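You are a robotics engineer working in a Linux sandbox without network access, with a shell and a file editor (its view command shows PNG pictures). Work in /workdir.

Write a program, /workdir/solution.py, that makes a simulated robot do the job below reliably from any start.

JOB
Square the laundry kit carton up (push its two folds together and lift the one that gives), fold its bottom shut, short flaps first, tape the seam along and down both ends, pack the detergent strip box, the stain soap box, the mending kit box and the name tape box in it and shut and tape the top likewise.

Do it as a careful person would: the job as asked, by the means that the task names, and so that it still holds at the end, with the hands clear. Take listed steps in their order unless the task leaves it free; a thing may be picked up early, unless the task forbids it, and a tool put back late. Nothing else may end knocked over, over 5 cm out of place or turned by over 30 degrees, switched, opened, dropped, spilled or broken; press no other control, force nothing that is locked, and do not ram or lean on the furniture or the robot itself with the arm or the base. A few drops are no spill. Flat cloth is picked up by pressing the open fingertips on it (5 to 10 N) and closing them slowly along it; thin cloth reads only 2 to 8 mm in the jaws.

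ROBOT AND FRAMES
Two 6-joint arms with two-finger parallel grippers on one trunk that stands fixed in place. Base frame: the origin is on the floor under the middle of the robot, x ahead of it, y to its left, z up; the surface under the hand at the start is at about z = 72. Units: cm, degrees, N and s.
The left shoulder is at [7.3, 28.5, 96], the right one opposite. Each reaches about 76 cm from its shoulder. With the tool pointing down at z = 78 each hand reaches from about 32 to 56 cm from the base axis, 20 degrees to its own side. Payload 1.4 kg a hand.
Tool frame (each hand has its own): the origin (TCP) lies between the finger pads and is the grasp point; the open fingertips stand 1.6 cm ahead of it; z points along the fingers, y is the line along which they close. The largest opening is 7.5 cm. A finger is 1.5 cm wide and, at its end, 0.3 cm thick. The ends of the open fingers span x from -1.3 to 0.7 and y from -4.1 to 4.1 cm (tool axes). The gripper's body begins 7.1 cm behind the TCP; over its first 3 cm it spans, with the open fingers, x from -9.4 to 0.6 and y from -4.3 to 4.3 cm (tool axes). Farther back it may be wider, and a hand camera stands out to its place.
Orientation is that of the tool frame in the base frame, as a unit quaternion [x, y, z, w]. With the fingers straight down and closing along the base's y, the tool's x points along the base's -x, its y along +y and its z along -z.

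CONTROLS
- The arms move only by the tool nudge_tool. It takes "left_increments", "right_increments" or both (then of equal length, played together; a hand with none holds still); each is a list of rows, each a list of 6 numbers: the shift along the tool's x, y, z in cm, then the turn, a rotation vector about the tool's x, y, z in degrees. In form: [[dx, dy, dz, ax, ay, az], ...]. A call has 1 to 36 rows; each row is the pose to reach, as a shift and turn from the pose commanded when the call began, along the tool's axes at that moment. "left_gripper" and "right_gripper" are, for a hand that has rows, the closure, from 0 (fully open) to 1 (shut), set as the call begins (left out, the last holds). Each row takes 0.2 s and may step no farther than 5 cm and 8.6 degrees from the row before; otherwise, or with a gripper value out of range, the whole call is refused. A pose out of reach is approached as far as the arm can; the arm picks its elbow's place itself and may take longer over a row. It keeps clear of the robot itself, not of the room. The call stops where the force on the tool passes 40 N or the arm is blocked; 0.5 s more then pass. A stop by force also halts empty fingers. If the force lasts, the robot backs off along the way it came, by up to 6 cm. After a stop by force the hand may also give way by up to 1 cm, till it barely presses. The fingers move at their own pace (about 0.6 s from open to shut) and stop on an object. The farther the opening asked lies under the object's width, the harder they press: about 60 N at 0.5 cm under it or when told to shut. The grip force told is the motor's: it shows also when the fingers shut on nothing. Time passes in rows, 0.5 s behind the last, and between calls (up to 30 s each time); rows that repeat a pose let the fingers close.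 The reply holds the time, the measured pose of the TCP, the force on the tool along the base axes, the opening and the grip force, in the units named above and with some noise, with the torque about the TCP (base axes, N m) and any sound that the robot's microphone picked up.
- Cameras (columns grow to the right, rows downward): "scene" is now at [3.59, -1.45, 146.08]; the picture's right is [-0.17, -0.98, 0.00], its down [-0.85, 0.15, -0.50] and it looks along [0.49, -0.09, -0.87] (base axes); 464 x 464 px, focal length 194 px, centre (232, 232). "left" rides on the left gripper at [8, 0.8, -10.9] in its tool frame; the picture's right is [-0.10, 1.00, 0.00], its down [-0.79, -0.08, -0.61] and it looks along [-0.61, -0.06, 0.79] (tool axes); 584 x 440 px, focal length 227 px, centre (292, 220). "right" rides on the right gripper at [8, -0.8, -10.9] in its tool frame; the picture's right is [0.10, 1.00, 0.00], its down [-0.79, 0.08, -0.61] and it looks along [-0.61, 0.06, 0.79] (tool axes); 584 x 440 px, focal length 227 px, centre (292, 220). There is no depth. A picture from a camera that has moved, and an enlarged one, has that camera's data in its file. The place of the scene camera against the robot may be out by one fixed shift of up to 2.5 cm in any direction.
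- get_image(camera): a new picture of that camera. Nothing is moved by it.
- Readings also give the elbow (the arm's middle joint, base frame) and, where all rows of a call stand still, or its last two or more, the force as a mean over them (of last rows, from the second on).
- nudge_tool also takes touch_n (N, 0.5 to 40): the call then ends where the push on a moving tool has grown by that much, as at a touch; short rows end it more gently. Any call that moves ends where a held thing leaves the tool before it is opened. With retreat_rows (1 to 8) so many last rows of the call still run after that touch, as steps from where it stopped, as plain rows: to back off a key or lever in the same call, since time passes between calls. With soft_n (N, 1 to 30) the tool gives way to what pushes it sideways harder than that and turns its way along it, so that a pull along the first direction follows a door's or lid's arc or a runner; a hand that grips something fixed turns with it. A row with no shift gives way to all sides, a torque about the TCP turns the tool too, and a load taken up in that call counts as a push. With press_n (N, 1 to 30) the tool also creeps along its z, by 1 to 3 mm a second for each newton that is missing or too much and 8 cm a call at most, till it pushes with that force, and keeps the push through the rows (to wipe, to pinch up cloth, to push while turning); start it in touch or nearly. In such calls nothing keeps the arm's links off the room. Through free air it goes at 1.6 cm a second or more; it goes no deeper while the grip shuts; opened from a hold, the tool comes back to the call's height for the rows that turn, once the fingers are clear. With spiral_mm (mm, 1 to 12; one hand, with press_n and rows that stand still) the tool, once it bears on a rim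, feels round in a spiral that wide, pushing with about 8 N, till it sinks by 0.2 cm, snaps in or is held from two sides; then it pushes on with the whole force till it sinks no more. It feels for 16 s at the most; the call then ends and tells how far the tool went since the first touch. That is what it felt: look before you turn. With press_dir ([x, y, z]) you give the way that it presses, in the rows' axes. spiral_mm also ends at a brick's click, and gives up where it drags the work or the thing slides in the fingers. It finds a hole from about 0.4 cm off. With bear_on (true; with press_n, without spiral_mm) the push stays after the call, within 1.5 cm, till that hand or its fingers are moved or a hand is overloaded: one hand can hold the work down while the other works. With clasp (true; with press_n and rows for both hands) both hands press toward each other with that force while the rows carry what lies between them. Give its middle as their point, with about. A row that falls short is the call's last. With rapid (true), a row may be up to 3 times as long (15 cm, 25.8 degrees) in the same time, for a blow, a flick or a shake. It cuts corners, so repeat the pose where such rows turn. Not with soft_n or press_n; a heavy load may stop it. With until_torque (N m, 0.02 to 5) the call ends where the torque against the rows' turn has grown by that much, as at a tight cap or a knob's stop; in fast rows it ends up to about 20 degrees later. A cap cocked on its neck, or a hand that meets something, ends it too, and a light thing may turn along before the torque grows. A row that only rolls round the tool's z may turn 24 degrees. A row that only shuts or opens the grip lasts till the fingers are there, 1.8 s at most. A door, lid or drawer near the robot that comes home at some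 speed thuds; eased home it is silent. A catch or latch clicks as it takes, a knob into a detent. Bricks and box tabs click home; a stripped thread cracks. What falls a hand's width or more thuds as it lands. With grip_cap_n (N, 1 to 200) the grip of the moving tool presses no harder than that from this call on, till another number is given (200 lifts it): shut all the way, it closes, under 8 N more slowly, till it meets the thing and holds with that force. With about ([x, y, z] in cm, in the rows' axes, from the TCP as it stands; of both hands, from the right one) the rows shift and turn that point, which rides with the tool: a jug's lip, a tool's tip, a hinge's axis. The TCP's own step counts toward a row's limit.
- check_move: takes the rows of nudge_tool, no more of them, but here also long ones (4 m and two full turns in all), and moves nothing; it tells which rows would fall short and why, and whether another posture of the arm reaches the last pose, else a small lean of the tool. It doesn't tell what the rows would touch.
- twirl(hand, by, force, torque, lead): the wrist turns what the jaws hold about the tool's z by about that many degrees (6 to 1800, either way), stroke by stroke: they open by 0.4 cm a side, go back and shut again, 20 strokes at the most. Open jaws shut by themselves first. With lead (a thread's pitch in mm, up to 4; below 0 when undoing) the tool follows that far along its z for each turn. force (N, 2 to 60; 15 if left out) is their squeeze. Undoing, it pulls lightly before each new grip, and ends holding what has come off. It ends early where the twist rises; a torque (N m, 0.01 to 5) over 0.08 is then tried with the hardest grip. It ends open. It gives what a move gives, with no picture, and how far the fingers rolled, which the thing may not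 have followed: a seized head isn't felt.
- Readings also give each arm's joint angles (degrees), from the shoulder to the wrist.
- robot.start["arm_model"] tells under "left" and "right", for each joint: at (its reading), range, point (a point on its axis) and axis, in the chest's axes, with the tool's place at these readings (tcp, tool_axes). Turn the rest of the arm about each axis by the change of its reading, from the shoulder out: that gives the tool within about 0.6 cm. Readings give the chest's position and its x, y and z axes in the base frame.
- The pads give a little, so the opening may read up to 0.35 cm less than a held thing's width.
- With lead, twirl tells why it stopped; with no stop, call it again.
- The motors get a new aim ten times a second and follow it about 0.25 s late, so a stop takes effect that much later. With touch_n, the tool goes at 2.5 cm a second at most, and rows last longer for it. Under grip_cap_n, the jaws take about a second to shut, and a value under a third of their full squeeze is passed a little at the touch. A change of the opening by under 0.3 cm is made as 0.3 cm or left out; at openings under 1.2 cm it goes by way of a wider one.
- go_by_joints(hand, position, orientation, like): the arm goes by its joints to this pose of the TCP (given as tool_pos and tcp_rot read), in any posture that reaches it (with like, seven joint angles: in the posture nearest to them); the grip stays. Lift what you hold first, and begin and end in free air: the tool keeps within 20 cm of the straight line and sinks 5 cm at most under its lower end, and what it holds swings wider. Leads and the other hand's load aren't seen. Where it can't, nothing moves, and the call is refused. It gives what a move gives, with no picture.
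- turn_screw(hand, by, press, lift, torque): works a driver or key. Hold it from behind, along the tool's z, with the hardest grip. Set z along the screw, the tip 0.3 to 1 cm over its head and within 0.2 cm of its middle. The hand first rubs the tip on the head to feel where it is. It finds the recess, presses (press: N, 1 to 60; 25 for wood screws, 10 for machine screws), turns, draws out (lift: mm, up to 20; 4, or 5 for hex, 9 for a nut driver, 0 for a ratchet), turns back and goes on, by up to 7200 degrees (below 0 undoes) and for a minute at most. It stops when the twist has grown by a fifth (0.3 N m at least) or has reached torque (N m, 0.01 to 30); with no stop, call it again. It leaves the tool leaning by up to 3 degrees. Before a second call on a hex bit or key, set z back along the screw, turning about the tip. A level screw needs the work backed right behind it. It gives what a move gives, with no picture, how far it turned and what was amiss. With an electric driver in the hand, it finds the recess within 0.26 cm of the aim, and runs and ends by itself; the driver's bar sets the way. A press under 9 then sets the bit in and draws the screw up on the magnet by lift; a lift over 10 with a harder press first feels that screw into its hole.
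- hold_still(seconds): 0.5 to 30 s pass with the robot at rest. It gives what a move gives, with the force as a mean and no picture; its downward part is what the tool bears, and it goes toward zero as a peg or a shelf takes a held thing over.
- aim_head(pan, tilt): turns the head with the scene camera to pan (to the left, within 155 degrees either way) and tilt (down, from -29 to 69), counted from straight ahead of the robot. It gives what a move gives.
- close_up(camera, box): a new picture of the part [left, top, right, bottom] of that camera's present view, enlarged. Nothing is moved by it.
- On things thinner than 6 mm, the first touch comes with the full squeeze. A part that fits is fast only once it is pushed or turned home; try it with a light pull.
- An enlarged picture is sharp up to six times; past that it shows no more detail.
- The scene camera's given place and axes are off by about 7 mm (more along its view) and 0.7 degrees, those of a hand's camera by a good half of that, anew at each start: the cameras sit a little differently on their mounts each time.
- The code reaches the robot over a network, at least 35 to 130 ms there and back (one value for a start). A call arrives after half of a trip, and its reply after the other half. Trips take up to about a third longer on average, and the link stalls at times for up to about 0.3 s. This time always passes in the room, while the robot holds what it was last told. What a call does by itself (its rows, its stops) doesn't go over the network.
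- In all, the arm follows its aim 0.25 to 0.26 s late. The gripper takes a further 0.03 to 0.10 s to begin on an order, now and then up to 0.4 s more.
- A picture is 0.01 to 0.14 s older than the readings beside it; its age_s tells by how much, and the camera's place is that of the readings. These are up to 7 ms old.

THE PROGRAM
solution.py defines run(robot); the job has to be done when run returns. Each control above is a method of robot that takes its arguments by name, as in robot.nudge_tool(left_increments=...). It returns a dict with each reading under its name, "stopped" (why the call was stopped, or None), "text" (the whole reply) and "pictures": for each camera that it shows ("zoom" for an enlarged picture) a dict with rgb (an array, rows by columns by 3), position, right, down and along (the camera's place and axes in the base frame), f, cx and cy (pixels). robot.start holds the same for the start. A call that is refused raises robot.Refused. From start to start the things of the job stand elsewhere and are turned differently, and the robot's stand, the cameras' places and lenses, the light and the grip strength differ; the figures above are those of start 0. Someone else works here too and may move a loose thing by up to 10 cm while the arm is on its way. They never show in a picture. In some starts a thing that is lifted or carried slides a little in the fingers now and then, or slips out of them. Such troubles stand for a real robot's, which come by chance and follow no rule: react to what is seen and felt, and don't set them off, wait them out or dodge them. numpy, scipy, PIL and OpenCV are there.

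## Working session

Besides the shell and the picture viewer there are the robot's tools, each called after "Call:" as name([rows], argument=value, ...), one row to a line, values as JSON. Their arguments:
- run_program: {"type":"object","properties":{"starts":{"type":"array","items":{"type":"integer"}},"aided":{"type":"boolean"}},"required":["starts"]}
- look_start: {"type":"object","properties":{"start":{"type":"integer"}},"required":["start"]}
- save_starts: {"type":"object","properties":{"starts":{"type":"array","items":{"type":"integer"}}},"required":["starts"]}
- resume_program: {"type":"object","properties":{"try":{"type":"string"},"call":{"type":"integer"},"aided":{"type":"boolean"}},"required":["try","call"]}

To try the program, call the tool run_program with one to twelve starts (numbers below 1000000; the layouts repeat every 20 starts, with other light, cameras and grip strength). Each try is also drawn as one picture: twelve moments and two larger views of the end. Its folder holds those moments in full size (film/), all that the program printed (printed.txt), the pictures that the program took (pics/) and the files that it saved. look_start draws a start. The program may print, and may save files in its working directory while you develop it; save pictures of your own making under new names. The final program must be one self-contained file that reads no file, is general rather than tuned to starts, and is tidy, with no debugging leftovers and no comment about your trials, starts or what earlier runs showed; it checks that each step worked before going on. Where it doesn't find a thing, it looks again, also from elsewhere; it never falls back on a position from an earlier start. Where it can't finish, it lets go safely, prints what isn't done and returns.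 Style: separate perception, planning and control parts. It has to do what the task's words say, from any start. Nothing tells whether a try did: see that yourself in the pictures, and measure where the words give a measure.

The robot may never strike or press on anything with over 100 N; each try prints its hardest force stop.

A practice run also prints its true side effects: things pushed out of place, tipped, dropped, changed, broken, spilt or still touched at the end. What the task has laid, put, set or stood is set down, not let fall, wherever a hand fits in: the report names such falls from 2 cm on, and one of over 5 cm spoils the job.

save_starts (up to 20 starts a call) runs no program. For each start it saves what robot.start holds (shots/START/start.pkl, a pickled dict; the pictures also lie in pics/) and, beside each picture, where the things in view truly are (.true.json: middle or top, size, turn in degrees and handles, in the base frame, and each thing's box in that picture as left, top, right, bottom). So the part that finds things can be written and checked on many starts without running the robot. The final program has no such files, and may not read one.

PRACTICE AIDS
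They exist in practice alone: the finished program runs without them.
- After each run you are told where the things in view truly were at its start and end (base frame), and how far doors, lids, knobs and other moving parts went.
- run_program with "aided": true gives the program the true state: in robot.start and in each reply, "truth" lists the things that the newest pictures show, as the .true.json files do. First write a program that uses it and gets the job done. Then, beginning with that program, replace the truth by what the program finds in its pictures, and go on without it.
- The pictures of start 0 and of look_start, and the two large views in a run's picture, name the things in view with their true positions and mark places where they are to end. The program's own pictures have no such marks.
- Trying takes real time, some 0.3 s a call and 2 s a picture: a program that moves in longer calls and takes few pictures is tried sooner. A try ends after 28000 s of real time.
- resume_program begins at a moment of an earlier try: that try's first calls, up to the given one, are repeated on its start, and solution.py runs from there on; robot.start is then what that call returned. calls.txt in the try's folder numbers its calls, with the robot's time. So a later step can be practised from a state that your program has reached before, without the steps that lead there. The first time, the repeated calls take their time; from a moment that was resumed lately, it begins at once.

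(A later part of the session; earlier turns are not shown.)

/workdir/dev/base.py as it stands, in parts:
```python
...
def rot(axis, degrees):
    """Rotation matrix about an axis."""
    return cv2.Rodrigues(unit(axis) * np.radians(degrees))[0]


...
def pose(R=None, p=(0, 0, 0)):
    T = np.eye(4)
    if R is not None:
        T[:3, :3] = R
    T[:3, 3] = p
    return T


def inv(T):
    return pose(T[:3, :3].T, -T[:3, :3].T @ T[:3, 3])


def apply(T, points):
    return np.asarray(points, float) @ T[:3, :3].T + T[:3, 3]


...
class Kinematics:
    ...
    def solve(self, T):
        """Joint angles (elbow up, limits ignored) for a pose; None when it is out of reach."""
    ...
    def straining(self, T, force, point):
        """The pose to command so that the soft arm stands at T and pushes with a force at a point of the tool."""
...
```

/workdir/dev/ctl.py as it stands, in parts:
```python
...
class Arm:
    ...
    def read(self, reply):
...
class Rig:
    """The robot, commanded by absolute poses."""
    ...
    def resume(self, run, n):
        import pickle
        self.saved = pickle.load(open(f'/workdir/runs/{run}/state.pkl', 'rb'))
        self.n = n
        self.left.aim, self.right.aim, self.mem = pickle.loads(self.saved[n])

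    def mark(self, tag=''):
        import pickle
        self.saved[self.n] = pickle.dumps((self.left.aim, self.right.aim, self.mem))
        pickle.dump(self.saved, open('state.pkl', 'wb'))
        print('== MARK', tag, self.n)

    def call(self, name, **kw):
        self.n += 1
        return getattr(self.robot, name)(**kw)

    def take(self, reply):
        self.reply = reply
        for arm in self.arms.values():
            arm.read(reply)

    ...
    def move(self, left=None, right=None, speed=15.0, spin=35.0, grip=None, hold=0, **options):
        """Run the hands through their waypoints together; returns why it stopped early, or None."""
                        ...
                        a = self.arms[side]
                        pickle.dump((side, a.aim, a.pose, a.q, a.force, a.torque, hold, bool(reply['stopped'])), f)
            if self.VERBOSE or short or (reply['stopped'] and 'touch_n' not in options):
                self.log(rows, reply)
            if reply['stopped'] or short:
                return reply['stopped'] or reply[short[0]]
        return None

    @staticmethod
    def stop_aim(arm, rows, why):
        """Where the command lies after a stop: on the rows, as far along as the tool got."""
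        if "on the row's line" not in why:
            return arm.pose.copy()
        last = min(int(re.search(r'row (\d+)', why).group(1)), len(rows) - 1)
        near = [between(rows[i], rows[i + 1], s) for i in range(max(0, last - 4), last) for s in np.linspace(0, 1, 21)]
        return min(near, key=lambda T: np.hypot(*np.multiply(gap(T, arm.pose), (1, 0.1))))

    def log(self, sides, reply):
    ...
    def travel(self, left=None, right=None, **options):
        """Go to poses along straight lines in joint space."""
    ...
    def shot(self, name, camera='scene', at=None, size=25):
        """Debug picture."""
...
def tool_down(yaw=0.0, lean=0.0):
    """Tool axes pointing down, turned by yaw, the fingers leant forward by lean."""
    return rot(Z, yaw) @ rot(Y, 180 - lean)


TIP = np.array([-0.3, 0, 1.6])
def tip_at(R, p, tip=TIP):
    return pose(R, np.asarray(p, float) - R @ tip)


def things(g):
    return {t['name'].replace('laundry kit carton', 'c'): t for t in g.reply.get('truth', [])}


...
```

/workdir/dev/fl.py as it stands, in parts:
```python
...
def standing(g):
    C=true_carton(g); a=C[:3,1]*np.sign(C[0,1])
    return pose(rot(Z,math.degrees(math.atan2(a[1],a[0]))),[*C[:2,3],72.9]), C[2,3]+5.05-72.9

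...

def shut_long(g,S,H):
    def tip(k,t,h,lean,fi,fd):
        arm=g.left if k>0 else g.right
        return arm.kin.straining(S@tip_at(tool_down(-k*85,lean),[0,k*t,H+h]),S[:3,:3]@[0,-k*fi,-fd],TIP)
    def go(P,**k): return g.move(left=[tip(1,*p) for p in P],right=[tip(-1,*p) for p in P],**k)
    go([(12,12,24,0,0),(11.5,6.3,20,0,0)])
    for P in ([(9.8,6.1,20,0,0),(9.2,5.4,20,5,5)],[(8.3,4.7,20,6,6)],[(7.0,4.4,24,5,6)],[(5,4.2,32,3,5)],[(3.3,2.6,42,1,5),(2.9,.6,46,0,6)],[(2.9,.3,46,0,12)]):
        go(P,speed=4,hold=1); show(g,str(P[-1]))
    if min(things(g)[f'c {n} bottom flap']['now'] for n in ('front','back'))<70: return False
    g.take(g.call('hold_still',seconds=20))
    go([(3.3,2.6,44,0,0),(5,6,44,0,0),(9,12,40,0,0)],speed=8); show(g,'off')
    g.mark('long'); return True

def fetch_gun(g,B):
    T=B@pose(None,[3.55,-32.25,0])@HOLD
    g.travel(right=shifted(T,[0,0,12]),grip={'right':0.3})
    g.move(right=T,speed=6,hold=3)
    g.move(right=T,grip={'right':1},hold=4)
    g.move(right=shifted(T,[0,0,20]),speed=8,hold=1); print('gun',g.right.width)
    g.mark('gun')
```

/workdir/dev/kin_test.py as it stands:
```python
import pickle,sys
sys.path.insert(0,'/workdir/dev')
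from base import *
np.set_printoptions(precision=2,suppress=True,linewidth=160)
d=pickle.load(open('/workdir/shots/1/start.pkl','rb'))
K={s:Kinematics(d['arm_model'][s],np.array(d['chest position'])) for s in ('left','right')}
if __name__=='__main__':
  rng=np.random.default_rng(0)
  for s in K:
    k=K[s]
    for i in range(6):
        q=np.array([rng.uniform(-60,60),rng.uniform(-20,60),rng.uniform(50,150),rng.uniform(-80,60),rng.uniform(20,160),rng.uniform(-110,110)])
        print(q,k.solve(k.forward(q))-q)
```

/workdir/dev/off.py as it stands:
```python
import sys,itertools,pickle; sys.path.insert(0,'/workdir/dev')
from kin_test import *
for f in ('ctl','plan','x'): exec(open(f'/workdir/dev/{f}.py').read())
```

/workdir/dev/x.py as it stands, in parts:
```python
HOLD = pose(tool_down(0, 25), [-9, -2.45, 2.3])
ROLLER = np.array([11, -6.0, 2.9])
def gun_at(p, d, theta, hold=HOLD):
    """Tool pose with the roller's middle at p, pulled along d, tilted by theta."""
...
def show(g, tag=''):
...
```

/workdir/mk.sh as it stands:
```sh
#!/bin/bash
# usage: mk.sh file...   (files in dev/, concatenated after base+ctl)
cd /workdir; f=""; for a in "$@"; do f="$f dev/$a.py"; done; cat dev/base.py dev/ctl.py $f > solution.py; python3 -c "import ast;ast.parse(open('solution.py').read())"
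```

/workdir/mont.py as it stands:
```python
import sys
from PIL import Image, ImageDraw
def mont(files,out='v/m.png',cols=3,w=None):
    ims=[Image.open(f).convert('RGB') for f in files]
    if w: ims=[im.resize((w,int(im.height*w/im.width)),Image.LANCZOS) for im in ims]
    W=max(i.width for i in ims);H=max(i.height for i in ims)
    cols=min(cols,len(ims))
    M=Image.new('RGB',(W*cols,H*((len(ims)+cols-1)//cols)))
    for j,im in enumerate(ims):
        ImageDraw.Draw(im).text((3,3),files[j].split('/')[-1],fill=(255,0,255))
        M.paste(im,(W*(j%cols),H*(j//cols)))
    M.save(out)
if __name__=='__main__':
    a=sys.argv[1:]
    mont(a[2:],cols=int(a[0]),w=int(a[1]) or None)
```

```bash
cd /workdir; python3 - <<'E'
s=open('dev/ctl.py').read()
s=s.replace('''    @staticmethod
    def stop_aim''','''    def servo(self, left=None, right=None, tries=3, within=0.3, limit=22.0, level=False, **options):
        """Bring the soft arms to poses by adding their present lag to the command; True when they got there."""
        goals = {s: T for s, T in (('left', left), ('right', right)) if T is not None}
        for _ in range(tries):
            aims = {}
            for side, T in goals.items():
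                arm = self.arms[side]
                lag = arm.aim[:3, 3] - arm.pose[:3, 3]
                if level:
                    lag[2] = min(max(lag[2], -0.8), 1.2)
                aims[side] = pose(arm.aim[:3, :3] @ arm.pose[:3, :3].T @ T[:3, :3], T[:3, 3] + lag)
            if self.move(**aims, **options):
                return False
            misses = [apply(self.arms[s].pose, TIP) - apply(T, TIP) for s, T in goals.items()]
            if max(np.linalg.norm(m[:2] if level else m) for m in misses) < within:
                return True
            if max(np.linalg.norm(self.arms[s].force) for s in goals) > limit:
                break
        return False

    @staticmethod
    def stop_aim''')
open('dev/ctl.py','w').write(s)
s=open('dev/fl.py').read()
i=s.index('def shut_long'); j=s.index('def fetch_gun')
s=s[:i]+'''def shut_long(g,S,H):
    def tip(k,t,h,lean,fd=0):
        arm=g.left if k>0 else g.right
        return arm.kin.straining(S@tip_at(tool_down(-k*80,lean),[0,k*t,H+h]),[0,0,-fd],TIP)
    def go(P,**k): return g.move(left=[tip(1,*p) for p in P],right=[tip(-1,*p) for p in P],**k)
    go([(12,11,36),(11.5,6.3,28)])
    for p in ((9.3,6.1,26),(8.3,5.7,26),(7.3,5.3,28),(6.0,4.9,32),(4.6,4.2,38),(3.4,2.8,44)):
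        ok=g.servo(tip(1,*p),tip(-1,*p),tries=2,within=.6,level=True,speed=4); show(g,f'{p} {ok} {g.n}')
    if min(things(g)[f'c {n} bottom flap']['now'] for n in ('front','back'))<40: return False
    go([(2.9,.6,46,5)],speed=4); show(g,'90')
    go([(2.9,.3,46,12)],speed=4); show(g,'90')
    g.take(g.call('hold_still',seconds=20))
    go([(3.3,2.6,44),(5,6,44),(9,12,44)],speed=8); show(g,'off')
    g.mark('long'); return True

'''+s[j:]
open('dev/fl.py','w').write(s)
E
./mk.sh plan x fl e19
```

```text
(no output)
```

Call:
resume_program(try="049_start18", call=41, aided=true)

```text
start 18: the program ran to its end; ended at 229 s after 20 calls; force stops 0; side effects: lk carton back bottom is still touched; lk carton front bottom is still touched; lk gun is still touched; picture: runs/051_start18/film.png
truly, at the start (base frame, cm): laundry kit carton middle [39.0, 2.3, 73.1], turned -91.0 degrees; detergent strip box middle [47.8, 25.2, 74.3], turned 122.0 degrees; laundry kit carton inside top [34.5, 2.4, 80.7], turned -91.0 degrees; stain soap box middle [35.4, 24.9, 74.4], turned 117.0 degrees; mending kit box middle [35.3, 35.8, 74.0], turned 173.0 degrees; name tape box middle [27.8, 27.0, 74.1], turned -94.0 degrees; laundry kit carton left bottom flap middle [30.5, 5.9, 73.7], turned to 0.0 degrees (shut 90.0, open 0.0); laundry kit carton front bottom flap middle [30.1, 2.4, 73.1], turned to 0.0 degrees (shut 90.0, open 0.0); laundry kit carton left wall middle [39.0, 5.8, 73.7], turned to 2.0 degrees (shut 90.0, open 0.0); laundry kit carton back bottom flap middle [29.9, -12.6, 74.0], turned to 0.0 degrees (shut 90.0, open 0.0); black work board middle [39.8, -6.2, 72.4], turned -91.0 degrees; laundry kit carton back wall middle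 [38.7, -12.7, 74.0], turned to 178.0 degrees (shut 90.0, open 0.0); laundry kit carton left top flap middle [47.5, 5.7, 73.7], turned to 0.0 degrees (shut 90.0, open 0.0); laundry kit carton front top flap middle [47.8, 2.2, 73.1], turned to 0.0 degrees (shut 90.0, open 0.0); laundry kit carton back top flap middle [47.6, -12.8, 74.0], turned to 0.0 degrees (shut 90.0, open 0.0)
truly, at the end (base frame, cm): laundry kit carton middle [42.5, -6.9, 85.5], turned 11.0 degrees; detergent strip box middle [47.8, 25.2, 74.3], turned 122.0 degrees; stain soap box middle [35.3, 25.0, 74.4], turned 117.0 degrees; mending kit box middle [35.3, 35.8, 74.0], turned 173.0 degrees; name tape box middle [27.8, 27.0, 74.1], turned -94.0 degrees; laundry kit carton left bottom flap middle [34.1, -0.9, 89.7], turned to 98.2 degrees (shut 90.0, open 0.0); laundry kit carton left wall middle [30.4, -1.4, 85.5], turned to 87.4 degrees (shut 90.0, open 0.0); laundry kit carton front bottom flap middle [41.8, -3.1, 90.9], turned to 86.0 degrees (shut 90.0, open 0.0); red tape gun middle [38.5, -39.3, 94.4], turned -2.0 degrees; laundry kit carton back bottom flap middle [40.9, 4.6, 90.6], turned to 90.6 degrees (shut 90.0, open 0.0); laundry kit carton back wall middle [40.2, 8.3, 85.5], turned to 92.6 degrees (shut 90.0, open 0.0); laundry kit carton right bottom flap middle [48.6, 2.3, 89.6], turned to 99.2 degrees (shut 90.0, open 0.0); laundry kit carton left top flap middle [30.5, -1.4, 77.1], turned to 1.4 degrees (shut 90.0, open 0.0); laundry kit carton front top flap middle [42.5, -6.9, 76.7], turned to 0.1 degrees (shut 90.0, open 0.0); laundry kit carton back top flap middle [40.2, 8.2, 76.7], turned to 1.9 degrees (shut 90.0, open 0.0); laundry kit carton right wall middle [52.3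, 2.9, 85.5], turned to 87.4 degrees (shut 90.0, open 0.0)
truly, parts that move: laundry kit carton left bottom flap turns from 90 (shut) to 0 (open) degrees: 0 at the start, 0 to 106.5 on the way, 98.2 at the end; laundry kit carton front bottom flap turns from 90 (shut) to 0 (open) degrees: 0 at the start, 0 to 90.5 on the way, 86 at the end; laundry kit carton left wall turns from 90 (shut) to 0 (open) degrees: 2 at the start, 2 to 87.4 on the way, 87.4 at the end; laundry kit carton back bottom flap turns from 90 (shut) to 0 (open) degrees: 0 at the start, -0.5 to 90.6 on the way, 90.6 at the end; laundry kit carton back wall turns from 90 (shut) to 0 (open) degrees: 178 at the start, 92.6 to 178 on the way, 92.6 at the end; laundry kit carton left top flap turns from 90 (shut) to 0 (open) degrees: 0 at the start, 0 to 1.4 on the way, 1.4 at the end; laundry kit carton front top flap turns from 90 (shut) to 0 (open) degrees: 0 at the start, -0.2 to 1.7 on the way, 0.1 at the end; laundry kit carton back top flap turns from 90 (shut) to 0 (open) degrees: 0 at the start, 0 to 2.6 on the way, 1.9 at the end
>> (9.3, 6.1, 26) True 43 C[41.4  0.6 85.5] ex[ 0. -0. -1.] ey[-0.98 -0.18  0.  ] Lb=106 Lw=87 Rb=107 Rw=87 FL [-1.3  0.4 -0.3] FR [-2.4 -0.8 -1.3]
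>> (8.3, 5.7, 26) True 44 C[41.4  0.6 85.5] ex[-0. -0. -1.] ey[-0.98 -0.18  0.  ] Fb=2 Lb=106 Lw=87 Rb=106 Rw=87 FL [-0.1 -0.2 -0.9] FR [-0.5 -1.   1.7]
>> (7.3, 5.3, 28) True 45 C[41.4  0.6 85.5] ex[-0. -0. -1.] ey[-0.98 -0.18  0.  ] Bb=7 Fb=8 Lb=103 Lw=87 Rb=103 Rw=87 FL [-0.9  2.   5. ] FR [ 0.1 -2.8  1.4]
>> (6.0, 4.9, 32) False 47 C[41.4  0.6 85.5] ex[ 0. -0. -1.] ey[-0.98 -0.18  0.  ] Bb=14 Fb=17 Lb=102 Lw=87 Rb=102 Rw=87 FL [-0.8  6.8  1. ] FR [ 0.9 -8.3  2.3]
>> (4.6, 4.2, 38) True 48 C[41.4  0.6 85.5] ex[ 0. -0. -1.] ey[-0.98 -0.18  0.  ] Bb=38 Fb=40 Lb=102 Lw=87 Rb=101 Rw=87 FL [-0.9  6.7  0.1] FR [ 1.8 -5.3  1.2]
>> (3.4, 2.8, 44) False 50 C[41.4  0.5 85.5] ex[-0. -0. -1.] ey[-0.98 -0.18  0.  ] Bb=57 Fb=61 Lb=100 Lw=87 Rb=100 Rw=87 FL [0.9 3.6 2.1] FR [ 0.7 -4.4  2.5]
>> 90 C[41.4  0.6 85.5] ex[ 0. -0. -1.] ey[-0.98 -0.18  0.  ] Bb=80 Bt=2 Fb=84 Lb=99 Lw=87 Rb=99 Rw=87 FL [ 0.7 -2.7  6.1] FR [-0.3  0.8  4.9]
>> 90 C[41.3  0.7 85.5] ex[-0.  0. -1.] ey[-0.98 -0.18  0.  ] Bb=90 Bt=3 Fb=90 Lb=98 Lw=87 Rb=99 Rw=87 FL [ 0.   0.  11.8] FR [ 0.7 -0.4 10.8]
>> off C[41.4  0.7 85.5] ex[-0. -0. -1.] ey[-0.98 -0.18  0.  ] Bb=53 Bt=2 Fb=53 Lb=98 Lw=87 Rb=99 Rw=87 FL [ 0.  -1.3 -1.1] FR [-1.7 -0.4 -1. ]
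== MARK long 54
>> 8 C[41.4  0.7 85.5] ex[-0. -0. -1.] ey[-0.98 -0.18  0.  ] Bb=90 Bt=2 Fb=81 Lb=98 Lw=87 Rb=99 Rw=87 FL [-0.5 -0.4  9.5] FR [ 1.4 -1.   0.2]
>> 18 C[41.4  0.7 85.5] ex[ 0. -0. -1.] ey[-0.98 -0.18 -0.  ] Bb=91 Bt=2 Fb=85 Lb=98 Lw=87 Rb=99 Rw=87 FL [ 0.4 -0.5 17.9] FR [ 0.9 -0.6  0. ]
== MARK held 57
gun 2.19
== MARK gun 61
>> gun C[41.4  0.7 85.5] ex[ 0. -0. -1.] ey[-0.98 -0.17 -0.  ] Bb=91 Bt=2 Fb=86 Lb=98 Lw=87 Rb=99 FL [ 0.2 -0.8 18.3] FR [-0.5  0.  -4.7]
```

```bash
cd /workdir; cat > dev/e20.py <<'E'
def others(g):
    for t in g.reply.get('truth',[]):
        if ('tape' in t['name'] or 'strip' in t['name']) and 'box' not in t['name']: print('   ',{k:v for k,v in t.items() if k not in('box','handles','size')})

def run(robot):
    g=Rig(robot); R=g.right; L=g.left; g.VERBOSE=False
    g.resume('051_start18',61)
    S,H=standing(g); top=H+.18; d=-S[:3,0]
    RT=apply(inv(HOLD),ROLLER); GT=apply(inv(HOLD),[-1,-1,2.9])
    def P(a,z,th,fa=0,fz=0):
        T=gun_at(apply(S,[a,0,top+z]),d,th)
        T=R.kin.straining(T,4.7*Z,GT)
        return R.kin.straining(T,S[:3,:3]@[fa,0,fz],RT)
    def st(tag):
        p=apply(inv(S)@R.pose,RT)-[0,0,top]; show(g,f'{tag} n={g.n} roller {p}'); others(g)
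    g.travel(right=P(15.5,8,68),hold=2); st('over')
    g.move(right=P(15.5,-4,68),speed=6,hold=2); st('beside'); g.shot('a0',at=apply(S,[12,0,top]),size=24)
    g.mark('beside')
    g.move(right=P(12.6,-4,68,-3),speed=3,hold=2); st('touch')
    g.move(right=P(12.6,-4,68,-7),speed=3,hold=2); st('press'); g.shot('a1',at=apply(S,[12,0,top]),size=24)
    g.move(right=P(12.6,-.5,68,-7,2),speed=3,hold=1); st('up'); g.shot('a2',at=apply(S,[12,0,top]),size=24)
    g.move(right=[P(12.2,.9,68,-5,-2),P(11,1.25,66,-4,-7),P(8,1.25,62,-4,-8)],speed=3,hold=1); st('top'); g.shot('a3',at=apply(S,[10,0,top]),size=24)
    g.move(right=P(3,1.25,58,-4,-8),speed=3,hold=1); st('mid'); g.shot('a4',at=apply(S,[8,0,top]),size=24)
    g.mark('mid')
E
./mk.sh plan x fl e20
```

```text
(no output)
```

Call:
resume_program(try="051_start18", call=61, aided=true)

```text
start 18: the program crashed; ended at 229 s after 0 calls; force stops 0; side effects: lk carton back bottom is still touched; lk carton front bottom is still touched; lk gun is still touched; picture: runs/052_start18/film.png
truly, at the start (base frame, cm): laundry kit carton middle [39.0, 2.3, 73.1], turned -91.0 degrees; detergent strip box middle [47.8, 25.2, 74.3], turned 122.0 degrees; laundry kit carton inside top [34.5, 2.4, 80.7], turned -91.0 degrees; stain soap box middle [35.4, 24.9, 74.4], turned 117.0 degrees; mending kit box middle [35.3, 35.8, 74.0], turned 173.0 degrees; name tape box middle [27.8, 27.0, 74.1], turned -94.0 degrees; laundry kit carton left bottom flap middle [30.5, 5.9, 73.7], turned to 0.0 degrees (shut 90.0, open 0.0); laundry kit carton front bottom flap middle [30.1, 2.4, 73.1], turned to 0.0 degrees (shut 90.0, open 0.0); laundry kit carton left wall middle [39.0, 5.8, 73.7], turned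 to 2.0 degrees (shut 90.0, open 0.0); laundry kit carton back bottom flap middle [29.9, -12.6, 74.0], turned to 0.0 degrees (shut 90.0, open 0.0); black work board middle [39.8, -6.2, 72.4], turned -91.0 degrees; laundry kit carton back wall middle [38.7, -12.7, 74.0], turned to 178.0 degrees (shut 90.0, open 0.0); laundry kit carton left top flap middle [47.5, 5.7, 73.7], turned to 0.0 degrees (shut 90.0, open 0.0); laundry kit carton front top flap middle [47.8, 2.2, 73.1], turned to 0.0 degrees (shut 90.0, open 0.0); laundry kit carton back top flap middle [47.6, -12.8, 74.0], turned to 0.0 degrees (shut 90.0, open 0.0)
truly, at the end (base frame, cm): laundry kit carton middle [42.5, -6.9, 85.5], turned 11.0 degrees; detergent strip box middle [47.8, 25.2, 74.3], turned 122.0 degrees; stain soap box middle [35.3, 25.0, 74.4], turned 117.0 degrees; mending kit box middle [35.3, 35.8, 74.0], turned 173.0 degrees; name tape box middle [27.8, 27.0, 74.1], turned -94.0 degrees; laundry kit carton left bottom flap middle [34.1, -0.9, 89.7], turned to 98.2 degrees (shut 90.0, open 0.0); laundry kit carton left wall middle [30.4, -1.4, 85.5], turned to 87.4 degrees (shut 90.0, open 0.0); laundry kit carton front bottom flap middle [41.8, -3.1, 90.9], turned to 86.0 degrees (shut 90.0, open 0.0); red tape gun middle [38.5, -39.3, 94.4], turned -2.0 degrees; laundry kit carton back bottom flap middle [40.9, 4.6, 90.6], turned to 90.6 degrees (shut 90.0, open 0.0); laundry kit carton back wall middle [40.2, 8.3, 85.5], turned to 92.6 degrees (shut 90.0, open 0.0); laundry kit carton right bottom flap middle [48.6, 2.3, 89.6], turned to 99.2 degrees (shut 90.0, open 0.0); laundry kit carton left top flap middle [30.5, -1.4, 77.1], turned to 1.4 degrees (shut 90.0, open 0.0);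 laundry kit carton front top flap middle [42.5, -6.9, 76.7], turned to 0.1 degrees (shut 90.0, open 0.0); laundry kit carton back top flap middle [40.2, 8.2, 76.7], turned to 1.9 degrees (shut 90.0, open 0.0); laundry kit carton right wall middle [52.3, 2.9, 85.5], turned to 87.4 degrees (shut 90.0, open 0.0)
truly, parts that move: laundry kit carton left bottom flap turns from 90 (shut) to 0 (open) degrees: 0 at the start, 0 to 106.5 on the way, 98.2 at the end; laundry kit carton front bottom flap turns from 90 (shut) to 0 (open) degrees: 0 at the start, 0 to 90.5 on the way, 86 at the end; laundry kit carton left wall turns from 90 (shut) to 0 (open) degrees: 2 at the start, 2 to 87.4 on the way, 87.4 at the end; laundry kit carton back bottom flap turns from 90 (shut) to 0 (open) degrees: 0 at the start, -0.5 to 90.6 on the way, 90.6 at the end; laundry kit carton back wall turns from 90 (shut) to 0 (open) degrees: 178 at the start, 92.6 to 178 on the way, 92.6 at the end; laundry kit carton left top flap turns from 90 (shut) to 0 (open) degrees: 0 at the start, 0 to 1.4 on the way, 1.4 at the end; laundry kit carton front top flap turns from 90 (shut) to 0 (open) degrees: 0 at the start, -0.2 to 1.7 on the way, 0.1 at the end; laundry kit carton back top flap turns from 90 (shut) to 0 (open) degrees: 0 at the start, 0 to 2.6 on the way, 1.9 at the end
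Traceback (most recent call last):
  File "solution.py", line 669, in run
    g.travel(right=P(15.5,8,68),hold=2); st('over')
    ~~~~~~~~^^^^^^^^^^^^^^^^^^^^^^^^^^^
  File "solution.py", line 330, in travel
    n = max(2, int(max(np.abs(b - a).max() for a, b in ends.values()) / 6) + 1)
                   ~~~^^^^^^^^^^^^^^^^^^^^^^^^^^^^^^^^^^^^^^^^^^^^^^^
  File "solution.py", line 330, in <genexpr>
    n = max(2, int(max(np.abs(b - a).max() for a, b in ends.values()) / 6) + 1)
                              ~~^~~
TypeError: unsupported operand type(s) for -: 'NoneType' and 'float'
```

```bash
cd /workdir; r=$(ls -d runs/* | tail -1); python3 mont.py 3 420 $r/a?.png
```

```text
Traceback (most recent call last):
  File "/workdir/mont.py", line 15, in <module>
    mont(a[2:],cols=int(a[0]),w=int(a[1]) or None)
    ~~~~^^^^^^^^^^^^^^^^^^^^^^^^^^^^^^^^^^^^^^^^^^
  File "/workdir/mont.py", line 4, in mont
    ims=[Image.open(f).convert('RGB') for f in files]
         ~~~~~~~~~~^^^
FileNotFoundError: [Errno 2] No such file or directory: 'runs/052_start18/a?.png'
```

View /workdir/v/m.png

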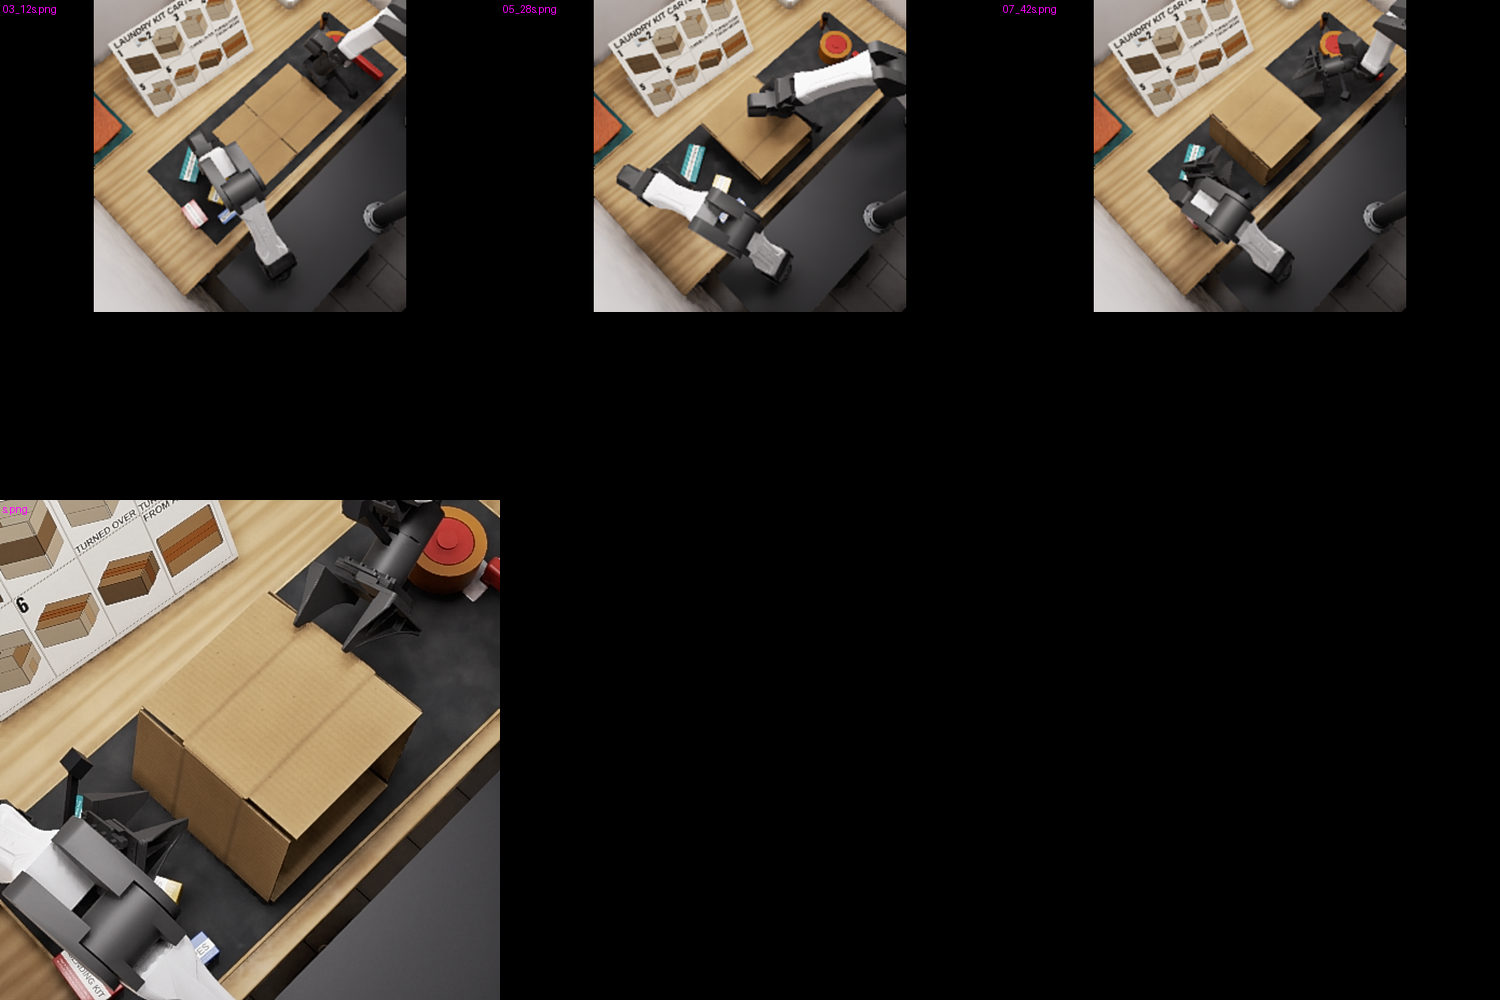

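```bash
cd /workdir; cat > dev/s_tape.py <<'E'
exec(open('/workdir/dev/off.py').read())
def stroke(S,top,hold):
    d=-S[:3,0]
    return [gun_at(apply(S,[a,0,top+z]),d,th,hold) for a,z,th in ((15,-4,68),(12.6,1.3,68),(3,1.25,55),(-11,1.25,42),(-12.6,-4,42),(-13,-4,70))]
for c,az in (((41.4,.7),10),):
  S=pose(rot(Z,az),[*c,72.9])
  for lean in (25,40):
    hold=pose(tool_down(0,lean),[-9,-2.45,2.3])
    for top in (17.86,10.46):
      print(c,az,lean,top)
      for T in stroke(S,top,hold): print('  ',T[:3,3],K['right'].solve(T))
E
python3 dev/s_tape.py
```

```text
(41.4, 0.7) 10 25 17.86
   [ 51.93   3.17 106.63] [ 18.84  45.42  56.45  41.09  29.4  106.87]
   [ 49.57   2.75 111.93] [ 19.28  39.25  55.    48.09  29.67 107.58]
   [ 35.82   0.32 110.43] [ 23.26   2.66 112.29  13.    34.26 109.5 ]
   [ 18.17  -2.79 108.03] [ 38.19 -41.55 151.99   1.42  49.42 114.59]
   [ 16.59  -3.07 102.78] [ 41.07 -42.41 164.71 -11.3   52.11 115.95]
   [ 25.04  -1.58 106.77] [ 28.89 -17.27 136.11  13.88  35.83 121.3 ]
(41.4, 0.7) 10 25 10.46
   [51.93  3.17 99.23] [ 18.84  47.55  69.63  25.78  29.4  106.87]
   [ 49.57   2.75 104.53] [ 19.28  38.9   72.45  30.99  29.67 107.58]
   [ 35.82   0.32 103.03] [ 23.26   8.3  123.99  -4.34  34.26 109.5 ]
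   [ 18.17  -2.79 100.63] [ 38.19 -32.43 166.83 -22.54  49.42 114.59]
   [16.59 -3.07 95.38] [ 41.07 -16.48 177.6  -50.13  52.11 115.95]
   [25.04 -1.58 99.37] [ 28.89  -8.4  148.28  -7.16  35.83 121.3 ]
(41.4, 0.7) 10 40 17.86
   [ 51.93   3.17 106.63] [ 20.7   44.1   48.9   54.56  44.92 104.11]
   [ 49.57   2.75 111.93] [ 21.24  40.43  42.82  63.85  45.22 104.75]
   [ 35.82   0.32 110.43] [ 26.67  -1.89 107.81  26.67  51.09 107.58]
   [ 18.17  -2.79 108.03] [ 48.93 -46.76 145.57  17.96  72.79 116.11]
   [ 16.59  -3.07 102.78] [ 53.26 -50.98 158.53   8.68  76.67 118.12]
   [ 25.04  -1.58 106.77] [ 33.27 -19.57 126.85  32.85  51.91 118.14]
(41.4, 0.7) 10 40 10.46
   [51.93  3.17 99.23] [ 20.7   43.29  67.18  37.09  44.92 104.11]
   [ 49.57   2.75 104.53] [ 21.24  36.02  67.33  43.75  45.22 104.75]
   [ 35.82   0.32 103.03] [ 26.67   1.17 121.94   9.47  51.09 107.58]
   [ 18.17  -2.79 100.63] [ 48.93 -44.93 162.04  -0.35  72.79 116.11]
   [16.59 -3.07 95.38] [ 53.26 -41.01 174.13 -16.88  76.67 118.12]
   [25.04 -1.58 99.37] [ 33.27 -15.43 141.36  14.19  51.91 118.14]
```

```bash
cd /workdir; sed -i 's/g.travel(right=P(15.5,8,68),hold=2)/g.travel(right=P(12,7,66)); g.move(right=P(15.5,2,68),hold=2)/' dev/e20.py; ./mk.sh plan x fl e20; rm v/m.png
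```

```text
(no output)
```

Call:
resume_program(try="051_start18", call=61, aided=true)

```text
start 18: the program ran to its end; ended at 251 s after 14 calls; force stops 0; side effects: lk carton back bottom is still touched; lk carton front bottom is still touched; lk gun is still touched; picture: runs/053_start18/film.png
truly, at the start (base frame, cm): laundry kit carton middle [39.0, 2.3, 73.1], turned -91.0 degrees; detergent strip box middle [47.8, 25.2, 74.3], turned 122.0 degrees; laundry kit carton inside top [34.5, 2.4, 80.7], turned -91.0 degrees; stain soap box middle [35.4, 24.9, 74.4], turned 117.0 degrees; mending kit box middle [35.3, 35.8, 74.0], turned 173.0 degrees; name tape box middle [27.8, 27.0, 74.1], turned -94.0 degrees; laundry kit carton left bottom flap middle [30.5, 5.9, 73.7], turned to 0.0 degrees (shut 90.0, open 0.0); laundry kit carton front bottom flap middle [30.1, 2.4, 73.1], turned to 0.0 degrees (shut 90.0, open 0.0); laundry kit carton left wall middle [39.0, 5.8, 73.7], turned to 2.0 degrees (shut 90.0, open 0.0); laundry kit carton back bottom flap middle [29.9, -12.6, 74.0], turned to 0.0 degrees (shut 90.0, open 0.0); black work board middle [39.8, -6.2, 72.4], turned -91.0 degrees; laundry kit carton back wall middle [38.7, -12.7, 74.0], turned to 178.0 degrees (shut 90.0, open 0.0); laundry kit carton left top flap middle [47.5, 5.7, 73.7], turned to 0.0 degrees (shut 90.0, open 0.0); laundry kit carton front top flap middle [47.8, 2.2, 73.1], turned to 0.0 degrees (shut 90.0, open 0.0); laundry kit carton back top flap middle [47.6, -12.8, 74.0], turned to 0.0 degrees (shut 90.0, open 0.0)
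truly, at the end (base frame, cm): laundry kit carton middle [42.5, -7.0, 85.5], turned 11.0 degrees; detergent strip box middle [47.8, 25.2, 74.3], turned 122.0 degrees; laundry kit carton inside top [41.0, 0.6, 90.0], turned 11.0 degrees; stain soap box middle [35.3, 25.0, 74.4], turned 117.0 degrees; mending kit box middle [35.3, 35.8, 74.0], turned 173.0 degrees; name tape box middle [27.8, 27.0, 74.1], turned -94.0 degrees; laundry kit carton left bottom flap middle [34.1, -1.0, 90.0], turned to 93.4 degrees (shut 90.0, open 0.0); laundry kit carton left wall middle [30.3, -1.5, 85.5], turned to 87.4 degrees (shut 90.0, open 0.0); laundry kit carton front bottom flap middle [41.7, -3.2, 90.6], turned to 90.4 degrees (shut 90.0, open 0.0); red tape gun middle [40.1, 0.3, 106.8], turned 21.0 degrees; laundry kit carton back bottom flap middle [40.9, 4.5, 90.6], turned to 90.6 degrees (shut 90.0, open 0.0); laundry kit carton back wall middle [40.1, 8.2, 85.5], turned to 92.6 degrees (shut 90.0, open 0.0); laundry kit carton right bottom flap middle [48.5, 2.3, 89.6], turned to 99.2 degrees (shut 90.0, open 0.0); laundry kit carton left top flap middle [30.4, -1.5, 77.0], turned to 1.4 degrees (shut 90.0, open 0.0); laundry kit carton back top flap middle [40.1, 8.2, 76.7], turned to 0.9 degrees (shut 90.0, open 0.0); laundry kit carton right wall middle [52.3, 2.8, 85.5], turned to 87.4 degrees (shut 90.0, open 0.0)
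truly, parts that move: laundry kit carton left bottom flap turns from 90 (shut) to 0 (open) degrees: 0 at the start, 0 to 98.2 on the way, 93.4 at the end; laundry kit carton front bottom flap turns from 90 (shut) to 0 (open) degrees: 0 at the start, 0 to 90.4 on the way, 90.4 at the end; laundry kit carton left wall turns from 90 (shut) to 0 (open) degrees: 2 at the start, 2 to 87.4 on the way, 87.4 at the end; laundry kit carton back bottom flap turns from 90 (shut) to 0 (open) degrees: 0 at the start, 0 to 90.6 on the way, 90.6 at the end; laundry kit carton back wall turns from 90 (shut) to 0 (open) degrees: 178 at the start, 92.6 to 178 on the way, 92.6 at the end; laundry kit carton left top flap turns from 90 (shut) to 0 (open) degrees: 0 at the start, 0 to 1.4 on the way, 1.4 at the end; laundry kit carton front top flap turns from 90 (shut) to 0 (open) degrees: 0 at the start, -0.5 to 0.9 on the way, 0.9 at the end; laundry kit carton back top flap turns from 90 (shut) to 0 (open) degrees: 0 at the start, 0 to 2.4 on the way, 0.9 at the end
>> over n=63 roller [15.47  0.05  3.04] C[41.4  0.7 85.5] ex[ 0. -0. -1.] ey[-0.98 -0.17 -0.  ] Bb=91 Bt=2 Fb=86 Lb=98 Lw=87 Rb=99 FL [-0.2 -0.2 18.3] FR [ 0.3 -0.7 -3.8]
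    {'name': 'red tape gun', 'centre': [55.5, 3.1, 108.9], 'yaw': 17.0, 'tilt': 93, 'foot_top_z': [92.2, 125.6]}
>> beside n=64 roller [15.68  0.29 -3.18] C[41.4  0.7 85.5] ex[ 0. -0. -1.] ey[-0.98 -0.17 -0.  ] Bb=91 Bt=2 Fb=86 Lb=98 Lw=87 Rb=99 FL [-0.1 -1.  18.2] FR [ 0.5 -1.  -4.1]
    {'name': 'red tape gun', 'centre': [55.8, 3.1, 102.6], 'yaw': 17.0, 'tilt': 93, 'foot_top_z': [86.0, 119.3]}
== MARK beside 66
>> touch n=67 roller [12.19  0.76 -3.33] C[41.4  0.7 85.5] ex[ 0. -0. -1.] ey[-0.98 -0.17 -0.  ] Bb=91 Bt=2 Fb=86 Lb=98 Lw=87 Rb=99 FL [ 0.8 -1.5 18.1] FR [ 3.6  0.2 -4.6]
    {'name': 'red tape gun', 'centre': [53.0, 2.7, 102.5], 'yaw': 20.0, 'tilt': 94, 'foot_top_z': [85.8, 119.3]}
>> press n=68 roller [11.58  0.82 -3.24] C[41.2  0.7 85.6] ex[ 0.01 -0.   -1.  ] ey[-0.98 -0.17 -0.01] Bb=91 Bt=2 Fb=86 Lb=97 Lw=87 Rb=99 FL [ 0.1 -0.6 18.4] FR [ 4.7  0.9 -4.5]
    {'name': 'red tape gun', 'centre': [52.9, 2.7, 102.8], 'yaw': 20.0, 'tilt': 94, 'foot_top_z': [86.0, 119.5]}
>> up n=70 roller [10.94  1.15  0.58] C[41.3  0.8 85.5] ex[ 0. -0. -1.] ey[-0.98 -0.18 -0.  ] Bb=91 Bt=2 Fb=87 Lb=95 Lw=87 Rb=99 FL [-0.6 -1.1 18.4] FR [ 2.8 -0.3 -2.8]
    {'name': 'red tape gun', 'centre': [52.4, 2.8, 106.5], 'yaw': 23.0, 'tilt': 95, 'foot_top_z': [89.7, 123.3]}
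>> top n=72 roller [4.69 0.92 0.77] C[41.3  0.8 85.5] ex[ 0. -0. -1.] ey[-0.98 -0.18 -0.  ] Bb=91 Bt=2 Fb=90 Lb=93 Lw=87 Rb=99 FL [ 0.3  0.6 18.2] FR [ 2.1 -0.4  5.4]
    {'name': 'red tape gun', 'centre': [45.6, 1.4, 107.0], 'yaw': 23.0, 'tilt': 96, 'foot_top_z': [90.2, 123.8]}
!! limit right [ 23.16   5.37 108.7   23.71  32.08 116.6 ]
>> mid n=74 roller [0.22 0.83 0.57] C[41.3  0.6 85.5] ex[ 0. -0. -1.] ey[-0.98 -0.18  0.  ] Bb=91 Fb=90 Lb=93 Lw=87 Rb=99 FL [-2.1 -1.6 20. ] FR [3.6 0.1 5.3]
    {'name': 'red tape gun', 'centre': [40.1, 0.3, 106.8], 'yaw': 21.0, 'tilt': 96, 'foot_top_z': [90.2, 123.5]}
== MARK mid 75
```

```bash
cd /workdir; r=$(ls -d runs/* | tail -1); python3 mont.py 3 420 $r/a?.png
```

```text
(no output)
```

View /workdir/v/m.png

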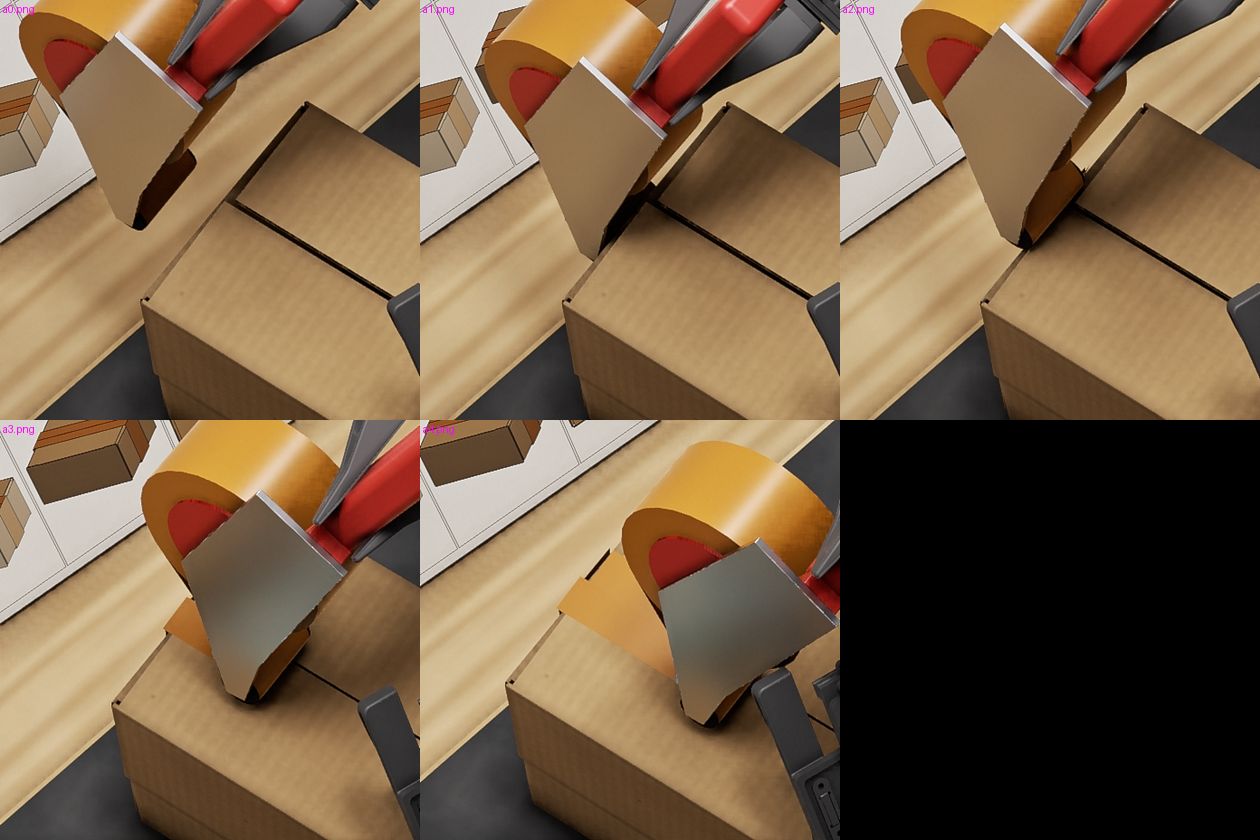

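```bash
cd /workdir; ls runs/01[5-9]*/*.png runs/02[0-5]*/*.png runs/00[5-9]*/*.png runs/01[0-4]*/*.png | grep -v film | sed 's/runs\///' | tr '\n' ' ' | cut -c1-1500; python3 mont.py 2 600 runs/015_start14/a0.png runs/015_start14/a1.png
```

```text
005_start4/f_x.png 005_start4/f_xc.png 005_start4/f_y.png 005_start4/g0.png 005_start4/g1.png 005_start4/g1s.png 005_start4/g2.png 005_start4/g2s.png 005_start4/g3.png 006_start2/s0.png 006_start2/s3.png 006_start2/s5.png 006_start2/s8.png 006_start2/s9.png 007_start6/s0.png 007_start6/s3.png 007_start6/s5.png 007_start6/s8.png 007_start6/s9.png 008_start8/a0.png 008_start8/a1.png 008_start8/a2.png 008_start8/a3.png 008_start8/a4.png 008_start8/a5.png 008_start8/a6.png 008_start8/a7.png 009_start12/s0.png 009_start12/s1.png 010_start12/s0.png 010_start12/s1.png 010_start12/s2.png 011_start12/s0.png 011_start12/s1.png 011_start12/s2.png 011_start12/s3.png 012_start12/s3.png 012_start12/s4.png 013_start12/s0.png 013_start12/s125.png 013_start12/s145.png 013_start12/s160.png 013_start12/s172.png 013_start12/s4.png 014_start19/a0.png 014_start19/a1.png 014_start19/a2.png 014_start19/a3.png 014_start19/a3s.png 014_start19/a4.png 015_start14/a0.png 015_start14/a1.png 015_start14/a2.png 015_start14/a3.png 015_start14/a3s.png 015_start14/a4.png 016_start14/a0.png 016_start14/a1.png 016_start14/a2.png 016_start14/a3.png 016_start14/a4.png 016_start14/a5.png 017_start14/s1.png 019_start14/s1.png 023_start14/s1.png 024_start14/s1.png 025_start14/l.png 025_start14/r.png 025_start14/s.png 
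```

View /workdir/v/m.png

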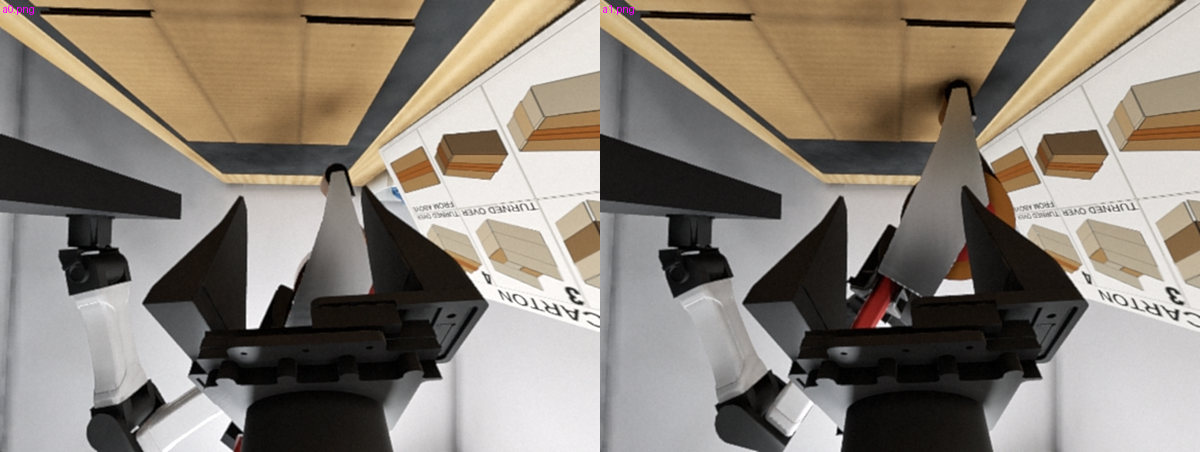

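```bash
cd /workdir; python3 - <<'E'
s=open('dev/e20.py').read()
i=s.index("    g.travel(right=P(12,7")
s=s[:i].replace("'051_start18',61","'053_start18',75")+'''    hp=lambda a,t,z,yaw,f=0: L.kin.straining(S@tip_at(tool_down(yaw,45),[a,t,H+z]),-f*Z,TIP)
    g.move(left=[hp(-7.5,0,3,-25),hp(-8,14,4,-45),hp(5,15,4,-65)],speed=10); st('left off')
    g.move(right=[P(-3,1.25,50,-1.5,-8),P(-7,1.25,44,-1.5,-8)],speed=3,hold=1); st('-7')
    g.move(left=[hp(7,8,3,-65),hp(7,0,2.5,-65),hp(7,0,.5,-65,18)],speed=6,hold=1); st('left on')
    g.mark('left on')
    sh=lambda n: g.shot(n,at=apply(S,[-10,0,top]),size=24)
    g.move(right=[P(-11,1.25,40,-1.5,-8)],speed=3,hold=1); st('edge'); sh('a0')
    g.move(right=[P(-12.2,.9,40,1,-6),P(-12.6,-.5,40,4,-2)],speed=3,hold=1); st('round'); sh('a1')
    g.move(right=[P(-12.6,-6,40,4,-2)],speed=3,hold=1); st('down'); sh('a2')
    g.mark('down')
    for i,(a,z,th) in enumerate(((-13,-6,52),(-13.7,-6,64),(-14.2,-6.5,72),(-14.2,-8.5,72))):
        g.move(right=P(a,z,th,4,-2),speed=3,spin=15,hold=1); st(f'cut{th}'); print([k for k in g.reply if 'sound' in k or 'heard' in k]); sh(f'a{3+i}')
    g.mark('cut')
'''
open('dev/e21.py','w').write(s)
E
./mk.sh plan x fl e21; rm v/m.png
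```

```text
(no output)
```

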